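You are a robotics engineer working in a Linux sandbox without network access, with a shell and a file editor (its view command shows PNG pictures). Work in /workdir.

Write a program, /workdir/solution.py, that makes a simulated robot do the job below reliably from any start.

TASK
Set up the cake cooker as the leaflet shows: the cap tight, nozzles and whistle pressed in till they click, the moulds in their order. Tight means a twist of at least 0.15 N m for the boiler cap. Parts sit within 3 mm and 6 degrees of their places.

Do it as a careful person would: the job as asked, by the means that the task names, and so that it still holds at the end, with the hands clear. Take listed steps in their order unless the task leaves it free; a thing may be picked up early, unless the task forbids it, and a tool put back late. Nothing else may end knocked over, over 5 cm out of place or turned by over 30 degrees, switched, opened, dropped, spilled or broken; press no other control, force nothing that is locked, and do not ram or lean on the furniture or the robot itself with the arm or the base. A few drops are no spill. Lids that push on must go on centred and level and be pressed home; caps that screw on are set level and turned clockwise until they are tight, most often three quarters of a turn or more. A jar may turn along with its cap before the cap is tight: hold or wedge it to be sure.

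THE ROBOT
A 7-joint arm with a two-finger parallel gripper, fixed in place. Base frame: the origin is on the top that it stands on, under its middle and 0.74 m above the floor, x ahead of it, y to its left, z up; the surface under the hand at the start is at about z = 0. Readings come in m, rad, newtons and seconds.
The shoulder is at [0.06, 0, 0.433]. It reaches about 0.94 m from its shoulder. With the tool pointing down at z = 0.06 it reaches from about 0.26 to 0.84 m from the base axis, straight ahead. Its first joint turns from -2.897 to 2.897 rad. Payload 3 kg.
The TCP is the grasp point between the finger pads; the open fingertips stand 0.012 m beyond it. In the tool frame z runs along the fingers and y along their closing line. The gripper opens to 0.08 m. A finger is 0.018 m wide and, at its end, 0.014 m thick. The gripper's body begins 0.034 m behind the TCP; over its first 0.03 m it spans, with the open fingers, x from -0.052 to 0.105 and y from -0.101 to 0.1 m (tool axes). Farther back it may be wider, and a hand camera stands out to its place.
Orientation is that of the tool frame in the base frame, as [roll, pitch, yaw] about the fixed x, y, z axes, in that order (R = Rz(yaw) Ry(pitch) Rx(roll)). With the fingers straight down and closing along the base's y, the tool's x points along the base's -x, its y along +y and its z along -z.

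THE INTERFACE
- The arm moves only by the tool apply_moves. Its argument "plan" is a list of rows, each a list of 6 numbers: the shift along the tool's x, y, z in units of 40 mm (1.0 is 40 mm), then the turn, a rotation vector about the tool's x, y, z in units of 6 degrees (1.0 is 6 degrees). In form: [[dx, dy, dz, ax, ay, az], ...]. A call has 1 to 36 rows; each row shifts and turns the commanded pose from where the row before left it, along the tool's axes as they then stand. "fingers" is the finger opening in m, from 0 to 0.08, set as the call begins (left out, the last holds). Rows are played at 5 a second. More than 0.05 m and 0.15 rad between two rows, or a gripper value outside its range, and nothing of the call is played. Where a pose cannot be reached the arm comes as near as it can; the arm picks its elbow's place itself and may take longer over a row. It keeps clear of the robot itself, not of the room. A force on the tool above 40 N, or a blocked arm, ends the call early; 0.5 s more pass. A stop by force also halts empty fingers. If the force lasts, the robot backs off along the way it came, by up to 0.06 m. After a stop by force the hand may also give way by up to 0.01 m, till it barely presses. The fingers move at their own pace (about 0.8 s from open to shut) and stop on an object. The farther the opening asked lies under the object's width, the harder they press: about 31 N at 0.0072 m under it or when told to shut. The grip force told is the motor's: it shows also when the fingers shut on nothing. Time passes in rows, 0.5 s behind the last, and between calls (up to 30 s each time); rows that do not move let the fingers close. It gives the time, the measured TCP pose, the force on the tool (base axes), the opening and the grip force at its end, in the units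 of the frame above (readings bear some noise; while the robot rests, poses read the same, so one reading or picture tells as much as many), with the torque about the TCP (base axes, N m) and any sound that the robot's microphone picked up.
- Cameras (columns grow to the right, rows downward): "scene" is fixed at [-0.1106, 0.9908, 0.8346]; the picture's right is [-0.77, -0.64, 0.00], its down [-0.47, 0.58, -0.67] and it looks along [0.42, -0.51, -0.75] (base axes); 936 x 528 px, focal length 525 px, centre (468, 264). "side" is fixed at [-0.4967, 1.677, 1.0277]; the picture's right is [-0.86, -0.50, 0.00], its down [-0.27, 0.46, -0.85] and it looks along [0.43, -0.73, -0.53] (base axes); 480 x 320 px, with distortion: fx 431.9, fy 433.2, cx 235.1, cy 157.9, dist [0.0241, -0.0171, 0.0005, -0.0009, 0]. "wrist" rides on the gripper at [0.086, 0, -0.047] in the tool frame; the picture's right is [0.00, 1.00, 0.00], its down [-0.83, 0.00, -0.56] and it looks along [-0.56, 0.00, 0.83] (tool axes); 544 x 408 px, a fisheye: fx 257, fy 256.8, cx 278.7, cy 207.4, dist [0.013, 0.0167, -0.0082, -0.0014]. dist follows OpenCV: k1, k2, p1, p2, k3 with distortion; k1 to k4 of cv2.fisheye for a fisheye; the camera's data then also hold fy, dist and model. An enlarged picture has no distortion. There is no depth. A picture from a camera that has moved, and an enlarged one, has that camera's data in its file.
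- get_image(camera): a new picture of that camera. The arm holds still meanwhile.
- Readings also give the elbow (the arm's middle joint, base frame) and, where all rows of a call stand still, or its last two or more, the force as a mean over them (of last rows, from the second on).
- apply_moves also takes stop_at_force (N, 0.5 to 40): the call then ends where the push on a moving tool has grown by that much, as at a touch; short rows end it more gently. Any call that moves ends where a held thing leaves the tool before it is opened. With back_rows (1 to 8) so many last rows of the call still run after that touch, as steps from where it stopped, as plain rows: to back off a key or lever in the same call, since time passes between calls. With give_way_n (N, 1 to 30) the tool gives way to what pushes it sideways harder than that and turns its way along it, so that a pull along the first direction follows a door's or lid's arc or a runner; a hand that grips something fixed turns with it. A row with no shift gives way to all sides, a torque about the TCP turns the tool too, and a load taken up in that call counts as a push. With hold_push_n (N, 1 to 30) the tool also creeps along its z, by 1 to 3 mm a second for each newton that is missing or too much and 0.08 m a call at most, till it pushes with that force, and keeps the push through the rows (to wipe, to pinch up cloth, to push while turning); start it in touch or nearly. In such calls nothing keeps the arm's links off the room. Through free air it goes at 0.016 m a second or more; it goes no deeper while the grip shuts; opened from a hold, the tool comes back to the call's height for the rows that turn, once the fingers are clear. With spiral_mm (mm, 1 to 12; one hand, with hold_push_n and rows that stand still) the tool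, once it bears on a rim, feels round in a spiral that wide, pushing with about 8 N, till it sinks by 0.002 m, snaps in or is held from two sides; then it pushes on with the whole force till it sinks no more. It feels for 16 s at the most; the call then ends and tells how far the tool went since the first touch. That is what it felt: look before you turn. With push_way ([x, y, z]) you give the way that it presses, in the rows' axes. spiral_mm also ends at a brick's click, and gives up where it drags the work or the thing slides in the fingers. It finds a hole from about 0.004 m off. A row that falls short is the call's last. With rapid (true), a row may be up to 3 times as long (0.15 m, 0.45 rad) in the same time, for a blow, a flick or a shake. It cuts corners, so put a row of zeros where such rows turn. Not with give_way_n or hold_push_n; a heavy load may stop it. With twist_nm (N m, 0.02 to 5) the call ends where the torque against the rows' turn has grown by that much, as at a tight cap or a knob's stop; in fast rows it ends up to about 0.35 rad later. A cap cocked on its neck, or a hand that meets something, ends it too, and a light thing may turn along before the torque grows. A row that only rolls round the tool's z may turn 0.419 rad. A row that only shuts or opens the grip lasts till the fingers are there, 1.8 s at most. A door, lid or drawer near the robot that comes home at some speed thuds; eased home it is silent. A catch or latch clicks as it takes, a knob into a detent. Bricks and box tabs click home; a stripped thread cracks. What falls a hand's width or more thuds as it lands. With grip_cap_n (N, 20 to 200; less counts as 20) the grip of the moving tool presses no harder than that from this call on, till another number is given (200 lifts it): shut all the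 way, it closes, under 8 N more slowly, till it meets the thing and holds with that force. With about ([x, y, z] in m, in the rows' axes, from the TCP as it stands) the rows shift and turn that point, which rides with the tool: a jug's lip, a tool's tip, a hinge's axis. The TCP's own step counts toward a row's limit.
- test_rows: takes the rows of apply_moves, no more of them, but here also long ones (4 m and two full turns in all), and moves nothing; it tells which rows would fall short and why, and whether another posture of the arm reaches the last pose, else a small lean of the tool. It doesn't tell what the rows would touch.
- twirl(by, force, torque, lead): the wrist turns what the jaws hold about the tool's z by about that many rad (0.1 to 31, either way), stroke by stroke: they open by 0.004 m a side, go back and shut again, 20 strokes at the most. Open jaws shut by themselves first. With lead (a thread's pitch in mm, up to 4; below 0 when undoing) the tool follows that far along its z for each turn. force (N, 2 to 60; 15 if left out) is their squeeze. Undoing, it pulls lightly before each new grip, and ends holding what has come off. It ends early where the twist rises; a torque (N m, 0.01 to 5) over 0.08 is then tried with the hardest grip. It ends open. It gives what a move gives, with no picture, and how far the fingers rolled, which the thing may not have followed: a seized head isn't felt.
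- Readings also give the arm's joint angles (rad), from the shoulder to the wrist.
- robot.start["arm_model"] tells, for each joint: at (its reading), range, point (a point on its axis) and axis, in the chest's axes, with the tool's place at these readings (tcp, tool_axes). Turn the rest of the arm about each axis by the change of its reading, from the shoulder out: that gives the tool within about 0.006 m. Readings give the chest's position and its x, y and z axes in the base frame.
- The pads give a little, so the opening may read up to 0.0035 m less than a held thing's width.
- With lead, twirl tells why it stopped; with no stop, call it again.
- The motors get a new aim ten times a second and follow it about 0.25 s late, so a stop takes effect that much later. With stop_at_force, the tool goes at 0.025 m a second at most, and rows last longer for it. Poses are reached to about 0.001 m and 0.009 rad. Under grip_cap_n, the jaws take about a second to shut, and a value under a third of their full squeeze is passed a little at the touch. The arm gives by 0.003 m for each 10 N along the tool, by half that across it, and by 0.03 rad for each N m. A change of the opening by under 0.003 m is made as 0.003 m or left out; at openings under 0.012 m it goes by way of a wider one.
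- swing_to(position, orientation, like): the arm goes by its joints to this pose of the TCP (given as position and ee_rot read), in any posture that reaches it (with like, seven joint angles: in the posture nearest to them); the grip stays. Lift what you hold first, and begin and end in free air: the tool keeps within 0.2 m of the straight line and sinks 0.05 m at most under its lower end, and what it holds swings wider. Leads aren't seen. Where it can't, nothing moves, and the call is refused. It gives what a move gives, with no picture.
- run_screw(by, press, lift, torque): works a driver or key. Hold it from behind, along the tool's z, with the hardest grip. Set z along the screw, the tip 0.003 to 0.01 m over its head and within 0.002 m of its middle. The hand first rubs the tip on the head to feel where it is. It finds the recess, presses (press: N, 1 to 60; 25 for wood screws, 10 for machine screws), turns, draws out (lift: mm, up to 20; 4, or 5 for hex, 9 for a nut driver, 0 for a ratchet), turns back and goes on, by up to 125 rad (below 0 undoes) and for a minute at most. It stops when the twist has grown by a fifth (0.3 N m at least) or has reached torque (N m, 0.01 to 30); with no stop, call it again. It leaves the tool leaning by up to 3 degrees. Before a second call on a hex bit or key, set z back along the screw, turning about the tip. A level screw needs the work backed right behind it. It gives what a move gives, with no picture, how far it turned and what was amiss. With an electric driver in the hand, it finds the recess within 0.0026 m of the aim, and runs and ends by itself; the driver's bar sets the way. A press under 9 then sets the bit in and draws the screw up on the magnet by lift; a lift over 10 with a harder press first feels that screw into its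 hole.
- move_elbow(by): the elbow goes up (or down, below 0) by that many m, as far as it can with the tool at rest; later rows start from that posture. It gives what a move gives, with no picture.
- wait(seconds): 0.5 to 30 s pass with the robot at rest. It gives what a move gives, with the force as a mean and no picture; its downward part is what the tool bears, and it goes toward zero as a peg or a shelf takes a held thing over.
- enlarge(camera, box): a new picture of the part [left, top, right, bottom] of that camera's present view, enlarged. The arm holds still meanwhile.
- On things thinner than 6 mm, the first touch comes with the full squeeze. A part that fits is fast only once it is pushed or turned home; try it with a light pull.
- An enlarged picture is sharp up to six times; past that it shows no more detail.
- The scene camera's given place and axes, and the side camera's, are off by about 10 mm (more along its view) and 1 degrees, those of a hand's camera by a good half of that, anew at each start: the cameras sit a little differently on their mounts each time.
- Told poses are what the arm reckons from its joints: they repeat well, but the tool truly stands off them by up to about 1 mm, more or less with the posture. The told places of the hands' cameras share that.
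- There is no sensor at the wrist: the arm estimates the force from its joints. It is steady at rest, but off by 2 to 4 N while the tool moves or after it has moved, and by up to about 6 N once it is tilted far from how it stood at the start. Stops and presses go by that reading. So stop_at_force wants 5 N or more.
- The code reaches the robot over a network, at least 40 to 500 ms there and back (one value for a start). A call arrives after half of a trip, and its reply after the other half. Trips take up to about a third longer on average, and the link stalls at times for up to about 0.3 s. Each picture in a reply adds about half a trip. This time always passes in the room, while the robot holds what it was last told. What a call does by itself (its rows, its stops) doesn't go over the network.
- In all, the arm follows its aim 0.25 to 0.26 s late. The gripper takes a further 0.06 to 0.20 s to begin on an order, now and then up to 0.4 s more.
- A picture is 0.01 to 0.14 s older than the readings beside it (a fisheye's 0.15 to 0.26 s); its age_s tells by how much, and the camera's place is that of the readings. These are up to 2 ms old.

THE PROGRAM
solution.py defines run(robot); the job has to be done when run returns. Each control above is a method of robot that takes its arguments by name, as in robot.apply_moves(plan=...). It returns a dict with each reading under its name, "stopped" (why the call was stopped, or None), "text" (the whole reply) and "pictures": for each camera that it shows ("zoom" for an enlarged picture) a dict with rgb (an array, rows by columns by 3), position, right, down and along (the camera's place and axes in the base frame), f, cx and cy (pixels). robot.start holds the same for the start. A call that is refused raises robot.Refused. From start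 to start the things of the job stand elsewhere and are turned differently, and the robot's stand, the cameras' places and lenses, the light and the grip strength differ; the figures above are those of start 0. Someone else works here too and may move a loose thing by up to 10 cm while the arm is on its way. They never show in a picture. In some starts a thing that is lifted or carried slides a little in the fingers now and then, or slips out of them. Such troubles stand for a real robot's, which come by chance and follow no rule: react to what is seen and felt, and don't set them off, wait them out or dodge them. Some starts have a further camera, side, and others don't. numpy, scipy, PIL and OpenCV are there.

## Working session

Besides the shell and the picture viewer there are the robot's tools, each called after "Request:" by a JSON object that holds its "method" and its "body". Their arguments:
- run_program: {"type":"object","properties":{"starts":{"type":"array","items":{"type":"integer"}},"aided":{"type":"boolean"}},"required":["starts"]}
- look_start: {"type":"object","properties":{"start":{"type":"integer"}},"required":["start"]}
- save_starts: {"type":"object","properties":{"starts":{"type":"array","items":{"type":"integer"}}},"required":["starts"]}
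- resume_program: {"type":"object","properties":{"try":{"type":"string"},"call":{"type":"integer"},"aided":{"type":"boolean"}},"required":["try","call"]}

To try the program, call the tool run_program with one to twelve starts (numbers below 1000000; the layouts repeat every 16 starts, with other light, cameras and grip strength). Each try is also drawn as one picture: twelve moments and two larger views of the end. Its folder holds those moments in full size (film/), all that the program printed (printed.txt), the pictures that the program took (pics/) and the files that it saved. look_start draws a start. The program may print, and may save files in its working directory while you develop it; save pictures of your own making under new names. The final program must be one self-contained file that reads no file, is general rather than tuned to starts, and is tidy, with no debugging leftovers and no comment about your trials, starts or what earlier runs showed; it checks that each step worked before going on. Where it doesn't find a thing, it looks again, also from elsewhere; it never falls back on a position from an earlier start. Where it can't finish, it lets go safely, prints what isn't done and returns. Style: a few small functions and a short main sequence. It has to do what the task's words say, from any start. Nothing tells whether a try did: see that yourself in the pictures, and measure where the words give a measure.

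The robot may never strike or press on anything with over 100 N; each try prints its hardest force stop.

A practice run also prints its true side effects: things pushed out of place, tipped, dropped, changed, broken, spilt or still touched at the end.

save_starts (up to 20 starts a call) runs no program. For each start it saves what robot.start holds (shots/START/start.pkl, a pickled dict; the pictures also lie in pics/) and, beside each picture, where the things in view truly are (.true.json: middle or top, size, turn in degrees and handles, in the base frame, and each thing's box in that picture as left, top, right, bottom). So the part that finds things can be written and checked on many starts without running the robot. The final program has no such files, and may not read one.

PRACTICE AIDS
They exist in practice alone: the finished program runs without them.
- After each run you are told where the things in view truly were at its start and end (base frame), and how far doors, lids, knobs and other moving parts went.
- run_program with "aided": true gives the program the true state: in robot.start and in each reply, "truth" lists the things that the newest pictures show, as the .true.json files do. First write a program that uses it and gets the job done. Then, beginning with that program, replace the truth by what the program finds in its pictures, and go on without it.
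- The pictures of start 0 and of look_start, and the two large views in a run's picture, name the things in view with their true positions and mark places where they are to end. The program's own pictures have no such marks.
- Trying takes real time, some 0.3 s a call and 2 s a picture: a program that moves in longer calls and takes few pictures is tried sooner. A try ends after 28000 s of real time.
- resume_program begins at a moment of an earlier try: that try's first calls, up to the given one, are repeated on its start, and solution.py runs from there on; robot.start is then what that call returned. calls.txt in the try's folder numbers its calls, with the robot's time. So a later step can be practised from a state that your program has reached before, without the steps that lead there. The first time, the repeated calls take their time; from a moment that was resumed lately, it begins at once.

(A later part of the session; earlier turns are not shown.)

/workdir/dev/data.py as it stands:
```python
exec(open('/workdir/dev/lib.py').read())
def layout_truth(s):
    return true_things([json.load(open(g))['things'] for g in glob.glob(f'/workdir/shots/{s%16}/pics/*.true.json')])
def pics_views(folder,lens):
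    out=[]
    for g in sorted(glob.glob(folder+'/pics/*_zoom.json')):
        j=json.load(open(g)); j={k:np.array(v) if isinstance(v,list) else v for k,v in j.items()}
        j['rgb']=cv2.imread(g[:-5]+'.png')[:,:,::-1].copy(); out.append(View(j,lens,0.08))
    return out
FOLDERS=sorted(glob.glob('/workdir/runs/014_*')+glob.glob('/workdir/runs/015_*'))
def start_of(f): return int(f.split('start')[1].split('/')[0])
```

```bash
cd /workdir && cat src/f_table.py src/g_task.py
```

```text
# ---------------------------------------------------------------- keeping track of the table

class Table:
    """What is known of the things on the table, and the looking that keeps it up to date."""

    def __init__(self, arm):
        self.arm, self.lens = arm, Lens()
        self.furnishings, self.loose, self.hints, self.guesses = {}, [], [], []
        self.mounted, self.fastened, self.cap_turns = {}, set(), 0.0
        self.held = self.taken_from = self.plan = None

    @property
    def boiler(self):
        """The boiler together with the parts that are on it."""
        return Thing("boiler", Group(BOILER.members + list(self.mounted.values()), BOILER.paint),
                     self.furnishings["boiler"].pose)

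    def things(self, but=None):
        fixed = [self.boiler if kind == "boiler" else thing for kind, thing in self.furnishings.items() if kind != but]
        return fixed + [part for part in self.loose if part is not but]

    def screens(self, but=None):
        """The things that may hide others."""
        return [thing for thing in self.things(but) if thing.kind not in ("board", "tray")]

    def missing(self):
        return lacking([step.kind for step in STEPS if step not in self.mounted], self.loose)

    def undone(self):
        return [step for step in STEPS if step not in (self.fastened if step.fastening else self.mounted)]

    def goal(self, step):
        return Pose(self.furnishings["boiler"].pose.out(np.r_[step.place, step.height] * MM), np.eye(3))

    def mount(self, step, pose):
        self.mounted[step] = Thing(step.kind, SHAPES[step.kind], self.furnishings["boiler"].pose.inverse() @ pose)

    def look(self, point, radius):
        return View(self.arm.picture(point, radius), self.lens, self.arm.opening)

    def way_to(self, pose):
        return Terrain(self.things()).route(self.arm.pose, pose, self.arm.opening, self.held, self.arm.spin)

    def travel(self, pose):
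        way = self.way_to(pose)
        for leg in (way[:1], way[1:-1], way[-1:]):
            if np.linalg.norm(leg[-1].p - self.arm.pose.p) > 2 * MM or len(leg) > 1:
                self.arm.move(*leg, step=0.03 if self.held else 0.045)

    def views_of(self, target, distance, spins):
        """Pictures of the place about target, from those of several sides that the arm reaches."""
        views, terrain = [], Terrain(self.things())
        for spin in sorted(spins, reverse=bool(self.arm.spin > MID_SPIN)):
            pose = viewpoint(target, distance, spin)
            pose = pose.shifted(max(0.03 - terrain.headroom(pose.out(hand_points(80)), 24).min(), 0) * UP)
            if self.arm.reaches(self.way_to(pose)):
                self.travel(pose)
                views.append(self.look(target, 0.6 * distance))
        return views

    def sweep(self, radius, bearings):
        """Pictures from high up, which need no knowledge of the table."""
        views = []
        self.arm.move(self.arm.pose.shifted(max(0.4 - self.arm.pose.p[2], 0) * UP), fingers=0.08)
        for bearing in bearings:
            target = SHOULDER * [1, 1, 0] + radius * heading(bearing)
            self.arm.swing(viewpoint(target, 0.52, 30))
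            self.arm.play([STILL])
            views.append(self.look(target + 0.05 * heading(bearing), 0.35))
        return views

    def find_again(self, kind, views):
        screens = self.screens(kind)
        thing = find_furnishing(kind, views, screens)
        log(kind, thing.pose.p.round(4), np.degrees(np.arctan2(thing.pose.R[1, 0], thing.pose.R[0, 0])).round(1), round(belief(thing, views, screens, 0.3), 2))
        if belief(thing, views, screens, 0.3) > (0.45 if kind == "leaflet" else 0.3):
            self.furnishings[kind] = thing

    def first_look(self):
        """Finds the large things, learns how the camera sits, and then finds the parts."""
        views = []
        for radius, bearings in SWEEPS:
            views += self.sweep(radius, bearings)
            self.lens.balance(views)
            for reaches in ((25, 15, 8, 4, 3, 2), (8, 4, 2, 1.5)):
                calibrate([find_furnishing("boiler", views)], views, reaches)
            for kind in FURNISHINGS:
                self.find_again(kind, views)
            if len(self.furnishings) == len(FURNISHINGS):
                break
        else:
            raise Lost(f"can't find the {lacking(list(FURNISHINGS), self.furnishings.values())[0]}")
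        for kind, distance, spins in (("tray", 0.33, (-170, -20)), ("board", 0.32, (-170, -50, 70)),
                                      ("boiler", 0.26, (-170, -80, 10, 90))):
            views += self.views_of(self.furnishings[kind].middle * [1, 1, 1.5], distance, spins)
        boiler, board = calibrate([self.furnishings["boiler"], self.furnishings["board"]], views, (5, 3, 2, 1.5, 1, 1))
        self.furnishings.update(boiler=boiler, board=board)
        for kind in ("leaflet", "tray"):
            self.furnishings[kind] = fit(self.furnishings[kind], views, self.screens(kind), ON_TABLE, (8, 4, 2))
        log('lens', (self.lens.offset.p / MM).round(1), np.degrees(Rotation.from_matrix(self.lens.offset.R).as_rotvec()).round(2), boiler.pose.p.round(4))
        self.take_stock(views)

    def take_stock(self, views, aim=None):
        """Forgets the parts that the pictures don't bear out, and looks in them for those that are missing.

        A doubtful find counts only where the pictures were aimed; elsewhere it is a hint where to look next.
        """
        save('stock', self, views)
        gone = [part for part in self.loose if refuted(part, views, self.screens(part))]
        for part in gone: log('refuted', part.kind, part.middle.round(3))
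        self.loose, self.hints = [part for part in self.loose if part not in gone], []
        for score, part in find_parts(self.missing(), views, self.things()):
            aimed_at = aim is not None and np.linalg.norm((part.middle - aim)[:2]) < 0.05
            log('found', part.kind, part.middle.round(4), round(part.tilt), round(score, 2), aimed_at)
            if score > (0.42 if aimed_at else SURE):
                self.loose.append(part)
            else:
                self.hints.append(part.middle)
                self.guesses.append((score, part))
        self.hints += [part.middle for part in gone]
        if self.missing(): log('LACKING', self.missing())

    def look_about(self, place):
        """Looks at a place from several sides, and brings all that is known of it up to date."""
        log('look about', place.round(3))
        self.arm.fingers(0.08)
        aim = place * [1, 1, 0] + (floor_under(place, self.things()) + 0.02) * UP
        views = self.views_of(aim, 0.28, (-170, -50, 70))
        if not views:
            return
        if exposure(self.boiler, views, self.screens("boiler")) > 1.2:
            self.track_boiler(views, (10, 5, 3, 2, 1))
        for kind, thing in self.furnishings.items():
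            if refuted(self.boiler if kind == "boiler" else thing, views, self.screens(kind), 0.25):
                self.find_again(kind, views)
        for step in [step for step in self.mounted if step not in self.fastened]:
            if not (step is CAP and self.cap_turns):
                self.verify(step, views)
        self.take_stock(views, aim)

    def search(self):
        """Looks from place to place till no part is missing; with no place left, falls back on its best guesses."""
        sweeps, visited = list(SWEEPS), []
        spare = [self.furnishings[kind].middle for kind in ("boiler", "board", "tray")]
        while self.missing():
            hints = [hint for hint in self.hints if all(np.linalg.norm(hint - other) > 0.04 for other in visited)]
            if hints and len(visited) < 8:
                visited.append(hints[0])
                self.look_about(hints[0])
            elif sweeps and (len(sweeps) == len(SWEEPS) or not spare):
                self.take_stock(self.sweep(*sweeps.pop(0)))
            elif spare:
                self.look_about(spare.pop(0))
            else:
                break
        for score, part in sorted(self.guesses, key=lambda guess: -guess[0]):
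            if score > 0.38 and part.kind in self.missing() and not any(overlap(part, other) for other in self.loose):
                self.loose.append(part)
        self.guesses = []

    def verify(self, step, views):
        """Takes a part off the list of mounted ones if the pictures show that it isn't in its place."""
        kept = self.mounted.pop(step)
        part, screens = kept.at(self.goal(step)), self.screens()
        seen = fit(part, views, screens, HELD, (4, 2, 1.5, 1, 1))
        log('verify', step.kind, ((seen.pose.p - part.pose.p) / MM).round(1), round(seen.tilt, 1), round(belief(seen, views, screens), 2), round(exposure(part, views, screens), 2))
        if belief(seen, views, screens) > 0.5 and exposure(part, views, screens) > 0.5 and not in_place(seen, part.pose):
            self.loose.append(seen)
        elif not refuted(seen, views, screens):
            self.mounted[step] = kept

    def track_boiler(self, views, reaches, held=()):
        """Brings the boiler's place up to date; tells whether it is still about where it was."""
        screens = self.screens("boiler") + list(held)
        boiler = fit(self.boiler, views, screens, ON_TABLE, reaches)
        log('boiler', ((boiler.pose.p - self.boiler.pose.p) / MM).round(2), round(belief(boiler, views, screens, 0.01), 2))
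        if belief(boiler, views, screens, 0.01) < 0.28:
            return False
        self.furnishings["boiler"] = self.furnishings["boiler"].at(boiler.pose)
        return True

    def examine(self, part, screens, slack):
        """The part as a close picture shows it, or None if it isn't about there."""
        view = self.look(part.middle, part.shape.reach + 0.025)
        fits = [fit(part, [view], screens, slack, (15, 6, 3, 2, 1.5, 1, 0.7, 0.7)[first:]) for first in (3, 1, 0)]
        seen = max(fits, key=lambda thing: belief(thing, [view], screens))
        save('examine', self, [view], part, seen, screens)
        log('examine', part.kind, ((seen.middle - part.middle) / MM).round(2), 'tilt', round(part.tilt, 1), round(seen.tilt, 1), 'belief', round(belief(seen, [view], screens), 2))
        return seen if belief(seen, [view], screens) > 0.35 else None


SWEEPS = [(0.44, np.linspace(1.4, -1.2, 6)), (0.56, np.linspace(-1.8, 1.8, 8))]


def exposure(thing, views, screens):
    """In how many whole pictures thing shows, all told."""
    return sum(sketch(thing, view, screens)[3] ** 2 for view in views)


def refuted(thing, views, screens, least=0.35):
    return (exposure(thing, views, screens) > 0.6
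            and belief(fit(thing, views, screens, LEVEL, (3, 2)), views, screens) < least)


def in_place(part, goal):
    return np.linalg.norm(part.pose.p - goal.p) < 3 * MM and part.tilt < 5


# ---------------------------------------------------------------- handling the parts

def carried(tool, start, end):
    """The tool pose that goes with a part from one pose to another, without turning about the part's axis."""
    spin = Rotation.align_vectors(end.axis, start.axis)[0].as_matrix()
    return Pose(end.p + spin @ (tool.p - start.p), spin @ tool.R)


def choose(table, step):
    """A part to take, and the plan for it: into its place if that can be, else aside, else another out of its way."""
    arm, goals = table.arm, [table.goal(step)]
    parts = sorted((part for part in table.loose if part.kind == step.kind),
                   key=lambda part: np.linalg.norm(part.middle - goals[0].p))
    for part in parts:
        if plan := plan_transfer(arm, part, goals, table.things(part)):
            return part, plan
    for part in parts:
        if plan := plan_aside(arm, part, table.things(part)):
            return part, plan
    for part, other in itertools.product(parts, table.loose):
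        rest = [thing for thing in table.things(part) if thing is not other]
        in_the_way = 0 < np.linalg.norm(other.middle - part.middle) < 0.15 and (
            plan_transfer(arm, part, goals, rest) or plan_aside(arm, part, rest))
        if in_the_way and (plan := plan_aside(arm, other, table.things(other))):
            return other, plan
    table.loose.remove(parts[0])
    raise Trouble(f"no grip on the {step.kind} fits", parts[0].middle)


def approach(table, step):
    """Brings the open hand over a part and looks at it closely; gives the part and the plan for it."""
    for _ in range(3):
        part, plan = choose(table, step)
        table.arm.fingers(plan.opening)
        table.travel(backed_off(plan.take).shifted(0.04 * UP))
        seen = table.examine(part, table.screens(part), RESTING if 5 < part.tilt < 175 else LEVEL)
        table.loose.remove(part)
        if seen is None:
            break
        table.loose.append(seen)
        take = carried(plan.take, part.pose, seen.pose)
        if np.linalg.norm(take.p - plan.take.p) < 4 * MM and angle_between(take.axis, plan.take.axis) < 6:
            if table.arm.reaches([backed_off(take), take]):
                return seen, plan._replace(take=take)
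    raise Trouble(f"the {part.kind} isn't where it was", part.middle)


def check_grip(arm, width):
    if not -4 * MM < arm.opening - width < 2.5 * MM:
        raise Trouble("the part isn't in the fingers as it should be")


def reach_down(arm, pose):
    """Slides the open fingers over a part, ready to stop at a touch."""
    arm.move(backed_off(pose))
    arm.settle(backed_off(pose))
    if arm.feel(pose, force=8) and np.linalg.norm(arm.pose.p - pose.p) > 3 * MM:
        raise Trouble("the hand meets something")
    arm.settle(pose)


def pick_up(table, part, plan):
    arm = table.arm
    reach_down(arm, plan.take)
    arm.fingers(0)
    table.loose.remove(part)
    check_grip(arm, plan.width)
    held = part.at(arm.pose.inverse() @ part.pose)
    table.held = held.at(held.pose.shifted([0, -held.middle[1], 0]))
    table.taken_from, table.plan = arm.pose @ table.held.pose, plan
    arm.play(rows_along([arm.pose, arm.pose.shifted(0.03 * UP)], 0.01))
    check_grip(arm, plan.width)


def let_go(table):
    arm = table.arm
    arm.fingers(arm.opening + PLAY)
    table.held = None
    arm.move(backed_off(arm.pose), backed_off(arm.pose).shifted(0.035 * UP))


def put_down(table, pose):
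    """Lowers the held part till it bears, about at that tool pose, and lets go of it."""
    table.travel(pose.shifted(0.035 * UP))
    table.arm.feel(pose.shifted(-6 * MM * UP), force=6, step=3 * MM)
    let_go(table)


def line_up(table, step):
    """Looks at the held part and the boiler; gives the tool pose that has the part in its place."""
    arm = table.arm
    check_grip(arm, table.plan.width)
    seen = table.examine(table.held.at(arm.pose @ table.held.pose), [], HELD)
    if seen is None:
        raise Trouble(f"can't see how the {step.kind} sits in the fingers")
    table.held = seen.at(arm.pose.inverse() @ seen.pose)
    view = table.look(table.furnishings["boiler"].pose.out(np.r_[step.place, SOCKET_TOP] * MM), 0.1)
    save('boiler', table, [view], table.boiler, table.boiler, [seen])
    if not table.track_boiler([view], (6, 3, 2, 1.5, 1, 1), [seen]):
        raise Trouble("the boiler isn't where it was", table.boiler.middle)
    return carried(arm.pose, seen.pose, table.goal(step))


def can_place(table, step, home):
    """Whether the hand has room and reach to set its part down at this tool pose."""
    give, terrain = table.plan.give, Terrain(table.things(), table.goal(step).p)
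    as_planned = np.linalg.norm(home.p - give.p) < 5 * MM and angle_between(home.axis, give.axis) < 5
    return ((as_planned or terrain.crowding(home, table.arm.opening + PLAY) < np.inf)
            and table.arm.reaches([home.shifted(0.03 * UP), home]))


def other_side(table, step):
    """Another tool pose from which the part, held as it now is, goes into its place."""
    goal, arm = table.goal(step), table.arm
    for _, give in hand_poses([goal], table.held.pose.inverse(), Terrain(table.things(), goal.p), arm.opening + PLAY):
        if arm.reaches(table.way_to(give.shifted(0.05 * UP)) + leeway(give)):
            log('other side', polar(give).round(2))
            return give
    raise Trouble(f"the {step.kind} has slid too far in the fingers")


def lower_into_place(arm, step, home):
    """Lowers the held part till it bears, and presses it in if it is to click; tells whether it is home."""
    depth = step.depth * MM
    arm.settle(home.shifted((depth + 4 * MM) * UP))
    arm.sounds = ""
    bears = arm.feel(home.shifted(-6 * MM * UP), force=7, step=2 * MM)
    log('lowered', bears, ((arm.pose.p - home.p) / MM).round(1))
    if step.fastening != "click":
        return bears and arm.pose.p[2] - home.p[2] < 3.5 * MM
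    for force in (25, 33):
        if not arm.sounds and arm.pose.p[2] - home.p[2] < depth + 2 * MM:
            arm.feel(Pose(np.r_[arm.pose.p[:2], home.p[2] - 0.012], home.R), force=force, step=1.5 * MM)
            log('pressed', ((arm.pose.p - home.p) / MM).round(1), arm.sounds)
    return bool(arm.sounds) and arm.pose.p[2] - home.p[2] < 3.5 * MM


def put_in_place(table, step):
    """Sets the held part into its place, lets go, and looks whether it sits well."""
    arm, hover, part = table.arm, (step.depth + 16) * MM * UP, table.held
    nudges = itertools.chain([0 * UP], itertools.cycle(1.5 * MM * heading(np.radians([0, 180, 90, 270]))))
    table.travel(table.plan.give.shifted(hover + 0.025 * UP))
    for _ in range(9):
        home = line_up(table, step)
        if not can_place(table, step, home):
            table.plan = table.plan._replace(give=other_side(table, step))
            table.travel(table.plan.give.shifted(hover + 0.025 * UP))
        elif np.linalg.norm(home.p + hover - arm.pose.p) > 5 * MM:
            arm.move(home.shifted(hover))
        elif lower_into_place(arm, step, home.shifted(next(nudges))):
            break
        else:
            arm.move(home.shifted(hover))
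    else:
        raise Trouble(f"the {step.kind} doesn't go into its place")
    let_go(table)
    seen = table.examine(part.at(table.goal(step)), table.screens(), HELD)
    table.mount(step, table.goal(step))
    if step.fastening == "click":
        table.fastened.add(step)
    if seen is None or not in_place(seen, table.goal(step)):
        raise Trouble(f"the {step.kind} doesn't seem to sit well")


def turn_cap(table, stroke, gently):
    """Grips the cap, turns it through the poses and lets it go again.

    Gives the twist that fell away as the fingers opened, and whether a rising twist has cut the turn short.
    """
    arm, width = table.arm, HOLDS["cap"][0] * MM
    arm.fingers(0)
    check_grip(arm, width)
    start = arm.pose
    if gently:
        stopped = arm.play(rows_along([start, *stroke], sweep=0.03) + [STILL] * 4)
    else:
        stopped = arm.play(rows_along([start, *stroke], sweep=0.1), twist_nm=TIGHT_TWIST)
    twist = arm.reply["torque"][2]
    table.cap_turns += Rotation.from_matrix(start.R.T @ arm.pose.R).magnitude() / (2 * np.pi)
    arm.fingers(width + PLAY)
    log('stroke', gently, stopped, round(table.cap_turns, 2), round(twist - arm.reply["torque"][2], 2), arm.reply['grip_force'], arm.sounds)
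    return twist - arm.reply["torque"][2], stopped


def tighten(table):
    """Turns the cap down by quarter turns; where it resists, goes on by a few degrees and measures the twist."""
    arm, ring = table.arm, plan_stroke(table.arm, table.goal(CAP), table.things())

    def sunk(pose, further=0.0):
        return pose.shifted(-min((table.cap_turns + further) * THREAD_PITCH, THREAD_LENGTH) * UP)

    arm.fingers(HOLDS["cap"][0] * MM + PLAY)
    table.travel(backed_off(ring[0]))
    reach_down(arm, sunk(ring[0]))
    resists = False
    for _ in range(20):
        if resists:
            twists = (turn_cap(table, [sunk(pose)], gently=True)[0] for pose in ring[1:5])
            if any(twist > TIGHT_TWIST for twist in twists):
                table.mount(CAP, sunk(table.goal(CAP)))
                table.fastened.add(CAP)
                return let_go(table)
        stroke = [sunk(pose, i * STROKE_STEP / 360) for i, pose in enumerate(ring[1:], 1)]
        resists = not resists and (turn_cap(table, stroke, gently=False)[1] or table.cap_turns > 2.2)
        reached = np.argmin([angle_between(pose.R[:, 1], arm.pose.R[:, 1]) for pose in ring])
        arm.move(*[sunk(pose) for pose in ring[reached::-1]])
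        arm.settle(sunk(ring[0]))
    raise Trouble("the cap doesn't get tight")


def carry_out(table, step):
    if step is CAP and step in table.mounted:
        return tighten(table)
    if step.kind in table.missing() and not any(part.kind == step.kind for part in table.loose):
        raise Lost(f"can't find a {step.kind}")
    part, plan = approach(table, step)
    pick_up(table, part, plan)
    if plan.aside:
        put_down(table, plan.give)
        raise Trouble(f"the {part.kind} had to be set aside first")
    put_in_place(table, step)


def free_hand(table):
    """Puts back what is still in the fingers, and lifts the hand clear."""
    arm = table.arm
    arm.play([STILL] * 2)
    if table.held and arm.opening > 5 * MM:
        put_down(table, carried(table.plan.take, table.plan.take @ table.held.pose, table.taken_from))
    elif table.held or arm.pose.p[2] < 0.25:
        let_go(table)


def assemble(table):
    """Works through the steps, and looks again after every setback and at the end."""
    doubt, setbacks = None, 0
    table.search()
    while doubt is not None or table.undone():
        try:
            if doubt is not None:
                free_hand(table)
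                table.look_about(doubt)
                table.search()
                doubt = None
            else:
                log('STEP', table.undone()[0].kind, 't', table.arm.reply['t'], 'cpu', round(time.process_time()))
                carry_out(table, table.undone()[0])
                doubt = None if table.undone() else table.boiler.middle
        except Trouble as trouble:
            log('TROUBLE', trouble, table.arm.pose.p.round(3), 't', table.arm.reply['t'])
            setbacks += 1
            if setbacks > 25 or isinstance(trouble, Lost):
                raise
            doubt = table.arm.pose.p if trouble.place is None else trouble.place


def run(robot):
    table = Table(Arm(robot))
    try:
        table.first_look()
        assemble(table)
    except Trouble as trouble:
        print(f"Gave up: {trouble}. Not done:", ", ".join(step.kind for step in table.undone()))
        with contextlib.suppress(Trouble):
            free_hand(table)
    else:
        print("The cake cooker is set up.")
```

```bash
cd /workdir && cat src/c_vision.py src/d_search.py
```

```text
# ---------------------------------------------------------------- pictures

CAMERA = Pose([0.0855, 0, -0.0467], np.array([[0, 1, 0], [-0.8267, 0, -0.5626], [-0.5626, 0, 0.8267]]).T)
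AIM_DOUBT = 0.006


class Lens:
    """What is learnt about a camera: how it sits off its told place, and its colour cast."""

    def __init__(self):
        self.offset, self.gains = Pose(np.zeros(3), np.eye(3)), np.ones(3, np.float32)

    def balance(self, views):
        """Takes the least warm of the bright pixels for grey."""
        pixels = np.vstack([view.picture["rgb"][::4, ::4].reshape(-1, 3) for view in views]).astype(float)
        pixels = pixels[(pixels.min(1) > 60) & (pixels.max(1) < 250)]
        coolness = pixels[:, 2] / pixels[:, 0]
        low, high = np.percentile(coolness, [85, 97])
        grey = pixels[(coolness >= low) & (coolness <= high)].mean(0)
        self.gains = (grey.mean() / grey).astype(np.float32)


class View:
    """A picture without distortion, with its camera and the gripper's opening (None: no hand in view)."""

    def __init__(self, picture, lens, opening=None):
        self.picture, self.lens, self.opening = picture, lens, opening
        axes = np.array([picture[name] for name in ("right", "down", "along")]).T
        self.told = Pose(picture["position"], Rotation.from_matrix(axes).as_matrix())
        self.f, self.centre = picture["f"], np.array([picture["cx"], picture["cy"]]) - 0.5
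        self.size = np.array(picture["rgb"].shape[1::-1])
        self.smooth = cv2.GaussianBlur(picture["rgb"].astype(np.float32), (0, 0), 0.8)
        self.slants = functools.cache(self.slants)

    @property
    def pose(self):
        return self.told @ self.lens.offset

    @property
    def eye(self):
        return self.pose.p

    def project(self, points):
        q = self.pose.into(points)
        return self.f * q[..., :2] / np.maximum(q[..., 2:], 1e-3) + self.centre

    def rays(self, pixels):
        flat = (pixels - self.centre) / self.f
        return unit(np.concatenate([flat, np.ones_like(flat[..., :1])], -1)) @ self.pose.R.T

    def pixels_per_mm(self, point):
        return self.f * MM / max(self.pose.into(point)[2], 0.02)

    def inside(self, pixels):
        return ((pixels > 3) & (pixels < self.size - 4)).all(-1)

    def shows(self, points, others=()):
        """Which points are in the picture and behind neither the hand nor one of the others."""
        shown = self.inside(self.project(points))
        if self.opening is not None:
            tool = self.told @ CAMERA.inverse()
            for box in [HAND_BODY, *finger_boxes(round(self.opening / MM))]:
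                shown &= ~box.hides(tool.into(points), tool.into(self.eye))
        for other in others:
            shown &= ~other.hides(points, self.eye)
        return shown

    def colours(self):
        """For each pixel, the bits of the colour names that it may go by."""
        balanced = self.smooth * self.lens.gains / 255
        balanced = np.where(self.smooth > 250, balanced.max(-1, keepdims=True), balanced)
        hue, sat, value = cv2.split(cv2.cvtColor(balanced, cv2.COLOR_RGB2HSV))
        hue = np.where(hue > 270, hue - 360, hue)
        light = value / np.percentile(value, 70)
        glare = (value > 0.9) & (hue > 43) & (hue < 70) & (sat > 0.1)
        tint = sat * value ** 2
        table_tint = np.percentile(np.r_[tint[(hue > 22) & (hue < 62) & (sat > 0.15)], 1], 35)
        rules = {RED: (hue > -10) & (hue < 15) & (sat > 0.38),
                 GREEN: (hue > 66) & (hue < 160) & (sat > 0.15),
                 PINK: (hue > -60) & (hue < 2) & (sat > 0.12),
                 YELLOW: (hue > 39) & (hue < 68) & (sat > 0.42) | glare & (hue > 46),
                 BRASS: (hue > 30) & (hue < 68) & (sat > 0.6),
                 GLARE: glare,
                 WOOD: (hue > 20) & (hue < 52) & (sat > 0.2),
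                 BROWN: (hue > 0) & ((hue < 34) & (sat > 0.45) & (light < 0.75)
                                     | (hue < 24) & (sat > 0.2) & (light < 1)),
                 DARK: (light < 0.5) & ((sat < 0.55) | (light < 0.25)),
                 GREY: (sat < 0.2) & (light > 0.3),
                 ORANGE: (hue > 10) & (hue < 30) & (sat > 0.45),
                 PINE: (hue > 30) & (hue < 62) & (tint > 1.65 * table_tint) | glare}
        return sum(mask.astype(np.int16) * np.int16(bit) for bit, mask in rules.items())

    def shades(self):
        """The picture as its edges are sought in it: tints, which shadows don't change, count for more than light."""
        logs = np.log(self.smooth + 20)
        return 0.85 * self.smooth + 180 * (logs - logs.mean(-1, keepdims=True))

    def slants(self, blur):
        """The direction of edges, as cosine and sine of twice its angle; zero where there is no edge."""
        gx, gy = (cv2.Sobel(self.shades, cv2.CV_32F, *order, scale=1 / 8) for order in ((1, 0), (0, 1)))
        xx, yy, xy = ((a * b).sum(-1) for a, b in ((gx, gx), (gy, gy), (gx, gy)))
        slant = np.dstack([yy - xx, -2 * xy]) / (xx + yy + 36)[..., None]
        return cv2.GaussianBlur(slant, (0, 0), blur) * np.float32(blur ** 0.5)


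def sample(image, pixels, how=cv2.INTER_LINEAR):
    """The image's values at an array of pixels; zero outside."""
    flat = pixels.reshape(-1, 2).astype(np.float32)
    padded = np.pad(flat, ((0, 1024 - len(flat) % 1024), (0, 0))).reshape(-1, 1024, 2)
    values = cv2.remap(image, padded, None, how).reshape(-1, *image.shape[2:])
    return values[:len(flat)].reshape(pixels.shape[:-1] + image.shape[2:])


def edge_agreement(view, pixels, ways, blur):
    """How well the picture's edges run along the given ways at the given pixels."""
    cosine, sine = np.moveaxis(sample(view.slants(blur), pixels), -1, 0)
    x, y = ways[..., 0], ways[..., 1]
    return (cosine * (x * x - y * y) + sine * 2 * x * y) / (x * x + y * y + 1e-12)


def is_among(bits, colours):
    """Whether pixels have one of the colours; ~colours asks that they have none of them."""
    return np.where(colours > 0, bits & colours > 0, bits & ~colours == 0)


def has_colour(view, pixels, colours):
    return is_among(sample(view.colours, pixels, cv2.INTER_NEAREST), colours)


# ---------------------------------------------------------------- fitting a model to pictures

def ticks(reach, step):
    return np.arange(-round(reach / step), round(reach / step) + 1) * step


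def square_grid(reach, step):
    return np.stack(np.meshgrid(ticks(reach, step), ticks(reach, step)), -1).reshape(-1, 2)


def sketch(thing, view, others):
    """The outline that shows in view: its points, their pixels, its directions there, and the share shown."""
    points, ways = thing.outline(view.eye)
    shown = view.shows(points, others)
    pixels = view.project(points[shown])
    return points[shown], pixels, unit(view.project(points[shown] + 1e-4 * ways[shown]) - pixels), shown.mean()


def best_shift(view, pixels, ways, reach):
    """The shifts (pixels) that slide, turn and stretch a whole outline onto the picture's edges."""
    blur, every = (1 if reach < 6 else 2 if reach < 12 else 4 if reach < 36 else 8), len(pixels) // 150 + 1
    spokes = pixels - pixels.mean(0)
    radius = np.linalg.norm(spokes, axis=1).mean()
    warps = np.array([(spin * spokes[:, ::-1] * [1, -1] + stretch * spokes) / radius
                      for spin in ticks(min(reach / 2, 0.08 * radius), blur)
                      for stretch in ticks(min(reach / 4, 0.04 * radius), blur)])
    slides = square_grid(reach, blur)
    trials = (pixels + warps)[:, None, ::every] + slides[:, None]
    score = edge_agreement(view, trials, ways[::every], blur).mean(-1) - 0.03 * np.sum((slides / reach) ** 2, 1)
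    warp, slide = np.unravel_index(np.argmax(score), score.shape)
    return warps[warp] + slides[slide]


def match_edges(view, pixels, ways, reach):
    """Looks across each model edge for the picture's edge: its offset in pixels and its weight."""
    steps = np.arange(-np.ceil(reach) - 1.5, np.ceil(reach) + 1.6, 0.5)
    line = pixels[:, None] + (ways[:, ::-1] * [1, -1])[:, None] * steps[:, None]
    shades = sum(sample(view.shades, line + shift * ways[:, None]) for shift in (-1, 0, 1)) / 3
    slope, steps = np.linalg.norm(shades[:, 2:] - shades[:, :-2], axis=-1), steps[2:-2]
    before, here, after = slope[:, :-2], slope[:, 1:-1], slope[:, 2:]
    aligned = edge_agreement(view, line[:, 2:-2], ways[:, None], 0.5) > 0.08
    strength = np.where((here >= before) & (here > after) & aligned, here / (here + 12), 0)
    best = np.argmax(strength * np.exp(-(steps / reach) ** 2), 1)
    a, b, c, weight = (np.take_along_axis(v, best[:, None], 1)[:, 0] for v in (before, here, after, strength))
    return np.where(weight > 0, steps[best] + 0.25 * (a - c) / np.minimum(a - 2 * b + c, -1e-6), 0), weight


def edge_equations(thing, view, others, reach_mm):
    """Linear equations, in mm, for the shift and the turn about its middle that bring thing onto the picture."""
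    points, pixels, ways, share = sketch(thing, view, others)
    if share < 0.25 and len(points) < 80:
        return np.zeros((0, 6)), np.zeros(0)
    scale, normals, shift = view.pixels_per_mm(thing.middle), ways[:, ::-1] * [1, -1], np.zeros(2)
    if reach_mm > 3:
        shift, reach_mm = best_shift(view, pixels, ways, reach_mm * scale), 1.5 + reach_mm / 5
    reach = np.clip(reach_mm * scale, 1.5, 30)
    offset, weight = match_edges(view, pixels + shift, ways, reach)
    slope = np.stack([np.sum((view.project(points + 1e-5 * e) - pixels) * normals, -1) for e in np.eye(3)], -1) * 100
    rows = np.hstack([slope, np.cross((points - thing.middle) / MM, slope)])
    weight = weight / (1 + (2.5 * offset / reach) ** 2) / max(1.0, 0.15 * scale)
    return rows * weight[:, None], (offset + np.sum(normals * shift, 1)) * weight


def nudged(thing, step):
    spin = turn(step[3:])
    return thing.at(Pose(thing.middle + spin @ (thing.pose.p - thing.middle) + step[:3] * MM, spin @ thing.pose.R))


RESTING = (20, 20, 5, 0.3, 0.3, 0.5)
LEVEL = (20, 20, 5, 1e-5, 1e-5, 0.5)
HELD = (3, 3, 3, 0.1, 0.1, 0.5)
ON_TABLE = (20, 20, 1e-3, 1e-5, 1e-5, 0.5)


def fit(thing, views, others, slack, reaches=(6, 3, 2, 1.5, 1, 0.7, 0.7)):
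    """Moves thing till its outline lies on the pictures' edges; slack is how far (mm, rad) it may be off."""
    prior, moved = np.diag(1 / np.array(slack, float)), np.zeros(6)
    for reach in reaches:
        rows, offsets = zip(*(edge_equations(thing, view, others, reach) for view in views), (prior, -prior @ moved))
        step = np.linalg.lstsq(np.vstack(rows), np.concatenate(offsets), rcond=None)[0]
        thing, moved = nudged(thing, step), moved + step
    return thing


def aligning_shift(view, pixels, ways):
    """The slight shift (pixels) of an outline that makes up for the doubt about where the camera points."""
    reach = AIM_DOUBT * view.f
    offset, weight = match_edges(view, pixels, ways, reach)
    rows = ways[:, ::-1] * [1, -1] * weight[:, None]
    return np.linalg.solve(rows.T @ rows + 0.3 * np.eye(2), rows.T @ (offset * weight)).clip(-reach, reach)


def likeness(thing, view, others=()):
    """How well a picture bears thing out (0 to 1), and the share of thing that it can show."""
    _, pixels, ways, share = sketch(thing, view, others)
    if len(pixels) < 12:
        return 0.0, 0.0
    near = max(1.0, 0.4 * view.pixels_per_mm(thing.middle))
    shift = aligning_shift(view, pixels, ways)
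    pixels = pixels + shift
    offset, weight = match_edges(view, pixels, ways, 1.5 * near)
    spots, colours = thing.shape.patches(thing.pose.into(view.eye))
    spots = thing.pose.out(spots)
    seen = view.shows(spots, others)
    painted = (has_colour(view, view.project(spots[seen]) + shift, colours[seen]).sum() + 0.5) / (seen.sum() + 1)
    return np.mean(np.minimum(2.5 * weight, 1) * (np.abs(offset) < near)) * (0.3 + 0.7 * painted), share


def belief(thing, views, others=(), caution=0.05):
    """The likeness over all the pictures that show thing; caution counts as so many pictures against it."""
    scores, shares = np.array([likeness(thing, view, others) for view in views]).T
    weights = shares ** 2
    return scores @ weights / (weights.sum() + caution)


def calibrate(things, views, reaches):
    """Finds how the hand camera sits on its mount, from things that it saw from several sides."""
    lens = views[0].lens
    mount_prior = np.diag(1 / np.array([5, 5, 12, 0.012, 0.012, 0.012]))
    thing_prior = np.diag(1 / np.array([20, 20, 0.03, 1e-5, 1e-5, 0.5]))
    count = len(things) + 1
    for reach in reaches:
        blocks = [np.kron(np.eye(count)[i], thing_prior if i else mount_prior) for i in range(count)]
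        offsets = [-mount_prior @ np.r_[lens.offset.p / MM, Rotation.from_matrix(lens.offset.R).as_rotvec()]]
        offsets += [thing_prior[:, 2] * -thing.pose.p[2] / MM for thing in things]
        for (i, thing), view in itertools.product(enumerate(things, 1), views):
            rows, offset = edge_equations(thing, view, [t for t in things if t is not thing], reach)
            about_eye = rows[:, 3:] + np.cross((thing.middle - view.eye) / MM, rows[:, :3])
            by_mount = -np.hstack([rows[:, :3] @ view.pose.R, about_eye @ view.pose.R])
            blocks.append(np.kron(np.eye(count)[0], by_mount) + np.kron(np.eye(count)[i], rows))
            offsets.append(offset)
        step = np.linalg.lstsq(np.vstack(blocks), np.concatenate(offsets), rcond=None)[0].reshape(-1, 6)
        lens.offset = lens.offset @ Pose(step[0, :3] * MM, turn(step[0, 3:]))
        things = [nudged(thing, s) for thing, s in zip(things, step[1:])]
    return things


# ---------------------------------------------------------------- searching the table

MAP_CORNER, MAP_SIZE = np.array([-0.3, -1.0]), np.array([1.4, 2.0])
SURE = 0.58


def votes(views, height, colours, cell, ignored=()):
    """A map of a level plane: 1 where all pictures show one of the colours, -1 where none does."""
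    shape = tuple((MAP_SIZE / cell).astype(int))
    total, count = np.zeros(shape[::-1], np.float32), np.full(shape[::-1], 0.5, np.float32)
    for view in views:
        camera = np.array([[view.f, 0, view.centre[0]], [0, view.f, view.centre[1]], [0, 0, 1]]) @ view.pose.R.T
        plane = np.column_stack([[cell, 0, 0], [0, cell, 0], np.r_[MAP_CORNER, height] - view.eye])
        vote = np.where(is_among(view.colours, colours), np.float32(1), np.float32(-1))
        for points in ignored:
            if view.pose.into(points)[:, 2].min() > 0.03:
                cv2.fillConvexPoly(vote, cv2.convexHull(view.project(points).astype(np.int32)), -0.3)
        vote = cv2.warpPerspective(vote, camera @ plane, shape, flags=cv2.WARP_INVERSE_MAP | cv2.INTER_NEAREST)
        total += vote
        count += vote != 0
    return total / count


def peaks(score, cell, count):
    """The places of the highest peaks of a map, with their heights."""
    rows, columns = np.nonzero(score >= cv2.dilate(score, np.ones((11, 11))))
    best = np.argsort(-score[rows, columns])[:count]
    return [(score[r, c], np.r_[MAP_CORNER + cell * np.array([c, r]), 0]) for r, c in zip(rows[best], columns[best])]


def find_furnishing(kind, views, others=()):
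    """Finds one of the large things that stand on the table by its colours, then by its outline."""
    shape, cell = FURNISHINGS[kind], 8 * MM
    spots, colours = shape.patches(None)
    vote = functools.cache(lambda z, c: cv2.GaussianBlur(votes(views, z, c, cell), (0, 0), 1))
    guesses = []
    for yaw in np.radians(np.arange(0, 360, 5)):
        score = 0
        for (x, y, z), colour in zip(spots @ turn(yaw * UP).T, colours):
            layer = vote(round(z, 3), colour)
            score = score + cv2.warpAffine(layer, np.array([[1, 0, -x / cell], [0, 1, -y / cell]]), layer.shape[::-1])
        guesses += [(height, Pose(place, turn(yaw * UP))) for height, place in peaks(score, cell, 2)]
    poses = []
    for _, pose in sorted(guesses, key=lambda guess: -guess[0]):
        if all(np.linalg.norm(pose.p - p.p) > 0.04 or angle_between(pose.R[:, 0], p.R[:, 0]) > 20 for p in poses):
            poses.append(pose)
    fitted = [fit(Thing(kind, shape, pose), views, others, ON_TABLE, (20, 10, 5, 3, 2)) for pose in poses[:5]]
    return max(fitted, key=lambda thing: belief(thing, views, others))


def floor_under(point, things):
    """The height of the table, board, tray or boiler under a point."""
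    slabs = [(thing.pose.into(point), thing.shape.members[0].shape) for thing in things
             if thing.kind in ("boiler", "board", "tray")]
    return max([0.0] + [slab.high[2] for local, slab in slabs if (np.abs(local[:2]) < slab.high[:2]).all()])


def resting(kind, place, tilt, yaw):
    """A part that rests at a tilt, with its telling colour over place."""
    shape, axes = SHAPES[kind], turn(yaw * UP) @ turn([0, np.radians(tilt), 0])
    mark = axes[:, 2] * MARKS[kind][2 if tilt else 1] * MM
    depth = (shape.profile @ [-np.sin(np.radians(tilt)), np.cos(np.radians(tilt))]).min()
    return Thing(kind, shape, Pose(place - [mark[0], mark[1], depth], axes))


def spots_of_colour(kind, tilt, views, known, count):
    """Places on the table, or on the boiler, over which the pictures show a blot of the part's colour."""
    cell, mark = 3 * MM, UP * MARKS[kind][2 if tilt else 1] * MM
    size, height = SHAPES[kind].radius / cell, resting(kind, np.zeros(3), tilt, 0).pose.out(mark)[2]
    ignored, spots = [thing.skin(0.01) for thing in known if thing.kind in SHAPES], []
    for colour, level in itertools.product(MARKS[kind][0], (5 * MM, BOILER_TOP * MM)):
        layer = votes(views, level + height, colour, cell, ignored)
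        blot = cv2.GaussianBlur(layer, (0, 0), 0.5 * size) - cv2.GaussianBlur(layer, (0, 0), 1.5 * size)
        for score, place in peaks(blot, cell, 60):
            place[2] = floor_under(place, known)
            free = all(thing.distance(place + height * UP) > 2 * MM for thing in known)
            if free and abs(place[2] - level) < 0.02 and place[:2] @ place[:2] < 0.9:
                spots.append((score, place))
    places = []
    for _, place in sorted(spots, key=lambda spot: -spot[0]):
        if all(np.linalg.norm(place - other) > 8 * MM for other in places):
            places.append(place)
    return places[:count]


def slide_onto_edges(thing, views, others):
    """Slides thing over the table to where its outline agrees best with the pictures; gives that agreement too."""
    shifts = np.pad(square_grid(12 * MM, 2 * MM), ((0, 0), (0, 1)))
    total, count = np.zeros(len(shifts)), 20
    for view in views:
        _, pixels, ways, _ = sketch(thing, view, others)
        slides = view.project(thing.middle + shifts) - view.project(thing.middle)
        blur = 1 if view.pixels_per_mm(thing.middle) < 1 else 2
        agreement = edge_agreement(view, pixels + slides[:, None], ways, blur).sum(1).reshape(13, 13)
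        total += (agreement + cv2.dilate(agreement, np.ones((3, 3)))).ravel() / 2
        count += len(pixels)
    return total.max() / count, thing.at(thing.pose.shifted(shifts[np.argmax(total)]))


def part_at(kind, place, tilt, views, known):
    """The best fit of a part that rests at about this place and tilt, and the belief in it."""
    views = [view for view in views if view.shows(place[None] + 0.02 * UP)[0]]
    views = sorted(views, key=lambda view: np.linalg.norm(view.eye - place))[:4]
    others = [thing for thing in known if thing.kind not in ("board", "tray")]
    steps = 1 if tilt % 180 == 0 else int(SHAPES[kind].reach / (2 * MM)) + 2
    floors = {floor_under(place + 0.012 * heading(bearing), known) for bearing in range(6)}
    guesses = [slide_onto_edges(resting(kind, np.r_[place[:2], floor], tilt, yaw), views[:3], others)
               for floor in floors for yaw in np.linspace(0, 2 * np.pi, steps, endpoint=False)]
    fitted = [fit(thing, views, others, RESTING if steps > 1 else LEVEL, (3, 3, 2, 1.5, 1))
              for score, thing in sorted(guesses, key=lambda guess: -guess[0])[:2] if score > 0.1]
    return [(belief(thing, views, others, 0.2), thing) for thing in fitted]


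def overlap(a, b):
    return min(a.distance(b.skin(6 * MM)).min(), b.distance(a.skin(6 * MM)).min()) < -3 * MM or (
        np.linalg.norm(a.middle - b.middle) < 12 * MM)


def lacking(wanted, parts):
    return list((collections.Counter(wanted) - collections.Counter(part.kind for part in parts)).elements())


def find_parts(wanted, views, known):
    """The likeliest loose parts of the wanted kinds (a list, with repeats), as (belief, part), the best first."""
    candidates, found = [], []
    for stages, least in (([0], SURE), ([0, 1], 0.3)):
        settled = [part for _, part in found]
        missing = lacking(wanted, settled)
        for kind, stage in itertools.product(dict.fromkeys(missing), stages):
            for tilt in MARKS[kind][3][stage]:
                for place in spots_of_colour(kind, tilt, views, known + settled, missing.count(kind) + 4):
                    fits = part_at(kind, place, tilt, views, known + settled)
                    candidates += [(score - 0.04 * stage, part) for score, part in fits]
        found = []
        for score, part in sorted(candidates, key=lambda candidate: -candidate[0]):
            chosen = [other for _, other in found]
            if score > least and part.kind in lacking(wanted, chosen):
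                if not any(overlap(part, other) for other in chosen + known if other.kind in SHAPES):
                    found.append((score, part))
    find_parts.candidates = candidates
    return found
```

```bash
cd /workdir && cat dev/t12.py dev/lib.py dev/log.py dev/build.sh dev/sum.sh; ls dev probes runs | head -150
```

```text
exec(open('/workdir/dev/data.py').read())
np.set_printoptions(suppress=True,linewidth=200,precision=3)
log=print
class A:
    pose=from_polar(0.7,0.5,0.3,0,0,-0.8); spin=-0.8
    def reaches(s,p): return True
d=load_dump('/workdir/runs/018_start87/d015_stock.pkl'); things=d['things']
for y in (0.7,0.64):
    part=resting('pusher',np.array([0.503+0.035,y,0]),84,0.03); t0=time.time()
    goal=Pose([t for t in things if t.kind=='boiler'][0].pose.out(np.r_[PUSHER_SOCKET,85]*MM),np.eye(3))
    print(plan_transfer(A(),part,[goal],things) is not None); p=plan_aside(A(),part,things); print(time.time()-t0)
    print(np.linalg.norm(wrist_frame(p.take).out(WRIST_JOINT)-SHOULDER),p.take.out(hand_points(round(p.opening/MM)))[:,2].min(),(part.pose.inverse()@p.take).p)
    moved=part.at(p.give@p.take.inverse()@part.pose); print(moved.middle,moved.pose.axis); plan_transfer(A(),moved,[goal],things)
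import glob, pickle, json, sys, time, os
sys.path.insert(0,'/workdir/dev')
exec(''.join(open(f).read() for f in sorted(glob.glob('/workdir/src/*.py'))))
from mont import mont
NAMES={'boiler cap':'cap','cake pusher':'pusher','bamboo whistle':'whistle','steam nozzle':'nozzle','mould lid':'lid','green bamboo mould':'green mould','pink bamboo mould':'pink mould','yellow bamboo mould':'yellow mould'}
RIGS={'cake boiler':('boiler',BOILER),'nozzle board':('board',BOARD),'mould tray':('tray',TRAY),'cake cooker leaflet':('leaflet',LEAFLET)}
def true_things(lists):
    seen={}
    for l in lists:
        for t in l or []: seen[(t['name'],tuple(np.round(t['centre'],2)))]=t
    out=[]
    for t in seen.values():
        c=np.array(t['centre']); Rz=turn(UP*np.radians(t['yaw']))
        if t['name'] in RIGS:
            k,sh=RIGS[t['name']]; p=c*[1,1,0]
            if k=='leaflet': p=p-Rz[:,1]*0.0965
            th=Thing(k,sh,Pose(p,Rz))
        elif t['name'] in NAMES:
            k=NAMES[t['name']]; th=Thing(k,SHAPES[k],Pose(c-SHAPES[k].middle,np.eye(3)))
        else: continue
        th.true_tilt=t['tilt']; out.append(th)
    return out
def draw(view,things,scale=1.0,others=True,col=(255,0,0)):
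    im=cv2.resize(view.picture['rgb'][:,:,::-1],None,fx=scale,fy=scale,interpolation=cv2.INTER_CUBIC)
    for t in things:
        p,_=t.outline(view.eye); p=p[view.shows(p,[o for o in things if o is not t] if others else ())]
        for u in (view.project(p)+0.5)*scale-0.5: cv2.circle(im,(int(u[0]*16),int(u[1]*16)),12,col,-1,cv2.LINE_AA,4)
    return im
def load_survey(f):
    D=pickle.load(open(f,'rb')); lens=Lens(); views=[View(v['zoom'],lens,0.08) for v in D['views']]; lens.balance(views)
    s=int(f.split('start')[1].split('/')[0])%16
    tr=[D['start'].get('truth')]+[v['truth'] for v in D['views']]+[json.load(open(g))['things'] for g in glob.glob(f'/workdir/shots/{s}/pics/*.true.json')]
    return D,views,true_things(tr)
def load_cal(f):
    D,views,T=load_survey(f); p,R,fs=pickle.load(open('/workdir/dev/cal.pkl','rb'))[f]; views[0].lens.offset=Pose(p,R)
    return D,views,T,[Thing(k,FURNISHINGS[k],Pose(p,R)) for k,p,R in fs]
def unflat(f):
    k,p,R,extra=f
    sh=Group(BOILER.members+[Thing(a,SHAPES[a],Pose(b,c)) for a,b,c in extra],BOILER.paint) if k=='boiler' else FURNISHINGS.get(k) or SHAPES[k]
    return Thing(k,sh,Pose(p,R))
def load_dump(f):
    d=pickle.load(open(f,'rb')); lens=Lens(); lens.offset=Pose(*d['lens'][:2]); lens.gains=d['lens'][2]
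    d['views']=[View(p,lens,o) for p,o in d['views']]
    for k in ('things','screens'): d[k]=[unflat(t) for t in d[k]]
    for k in ('before','after'): d[k]=d[k] and unflat(d[k])
    d['tool']=Pose(*d['tool'])
    return d
def log(*a): pass
def save(*a): pass
def crops(views,point,things=(),half=0.06,size=330):
    out=[]
    for v in views:
        if not v.inside(v.project(point)) or v.pose.into(point)[2]<0.03: continue
        r=half/MM*v.pixels_per_mm(point); k=size/2/r
        im=draw(v,things,k); c=(v.project(point)*k).astype(int); P=size
        out.append(np.pad(im,((P,P),(P,P),(0,0)))[c[1]+P-size//2:c[1]+P+size//2,c[0]+P-size//2:c[0]+P+size//2])
    return out


import pickle, time
_LOG = None
def say(*a):
    global _LOG
    _LOG = _LOG or open('log.txt', 'w')
    print(*a, file=_LOG, flush=True)
def log(*a):
    if a[0] == 'play':
        r = a[3]
        extra = {k: str(v)[:70] for k, v in r.items() if k not in ('t', 'position', 'ee_rot', 'wrist_force', 'torque', 'gripper_width', 'grip_force', 'text', 'pictures', 'truth', 'joint angles', 'elbow', 'chest position', 'chest axes', 'stops so far', 'mean force') and v and not k.startswith(('joints allow', 'stopped in'))}
        say(f"      . t={r['t']} n={a[1]} {a[2] or ''} p={r['position']} F={r['wrist_force']} T={r['torque']} w={r['gripper_width']} q={np.round(r['joint angles'], 1).tolist()}", extra or '')
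    else:
        say('  ', *a)
        if a[0] == 'TROUBLE': print(*a)


def flat(t):
    extra = [(m.kind, m.pose.p, m.pose.R) for m in t.shape.members[7:]] if t.kind == 'boiler' else None
    return (t.kind, t.pose.p, t.pose.R, extra)
def save(tag, table, views, before=None, after=None, screens=()):
    save.n = getattr(save, 'n', 0) + 1
    d = dict(tag=tag, lens=(table.lens.offset.p, table.lens.offset.R, table.lens.gains), views=[(v.picture, v.opening) for v in views],
             things=[flat(t) for t in table.things()], before=before and flat(before), after=after and flat(after), screens=[flat(t) for t in screens], tool=(table.arm.pose.p, table.arm.pose.R), truth=getattr(table.arm, 'truth', None))
    say('   dump', save.n, tag)
    pickle.dump(d, open(f'd{save.n:03d}_{tag}.pkl', 'wb'))


def _picture(self, point, radius, old=Arm.picture):
    class Spy:
        start = self.robot.start
        def enlarge(_, **k):
            r = robot.enlarge(**k)
            r['pictures']['zoom']['truth'] = r.get('truth')
            return r
    robot, self.robot = self.robot, Spy()
    try:
        return old(self, point, radius)
    finally:
        self.robot = robot
Arm.picture = _picture
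cd /workdir; cat src/*.py dev/log.py $1 > solution.py; python3 -m pyflakes solution.py 2>/dev/null; python3 -c "import solution"
# summary of a run folder prefix
for d in /workdir/runs/$1_*; do echo "== $d $(grep -c . $d/log.txt) $(tail -1 $d/printed.txt | cut -c1-80)"; grep -E "TROUBLE|refuted|LACKING|plan [a-z ]* True|plan [a-z ]* False ([3-9]|[1-9][0-9])\.|hardest press|thud|crack" $d/log.txt | cut -c1-${2:-170} | awk '/hardest press/{if(h++)next} {print}' | head -${3:-14}; done
dev:
base.py
build.sh
bundle.py
cal.pkl
cal.py
data.py
fk.py
handpic.py
lib.py
log.py
m.png
m1.png
m2.png
meas.py
mont.py
old_f_task.py
prof.py
prof2.py
sheet0.png
sheet1.png
sheet2.png
sheet3.png
sum.sh
survey_probe.py
t1.py
t10.py
t11.py
t12.py
t2.py
t3.py
t4.py
t5.py
t6.py
t7.py
t8.py
t9.py
v1.py
v10.py
v11.py
v2.py
v3.py
v4.py
v5.py
v6.py
v7.py
v8.py
v9.py
warp.py

probes:
cap1.py
cap2.py
cap3.py
survey.py

runs:
002_start0
003_start0
004_start0
005_start3
006_start16
006_start18
006_start23
006_start24
006_start25
006_start28
006_start29
006_start36
007_start0
008_start0
009_start0
010_start0
011_start0
012_start0
013_start0
014_start1
014_start2
014_start3
014_start4
015_start34
015_start37
015_start38
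015_start39
015_start40
015_start41
015_start42
015_start43
015_start44
015_start45
015_start46
015_start47
016_start48
016_start49
016_start50
016_start51
016_start55
016_start59
016_start60
016_start62
017_start66
017_start67
017_start69
017_start71
017_start75
017_start76
018_start80
018_start82
018_start86
018_start87
018_start88
018_start89
```

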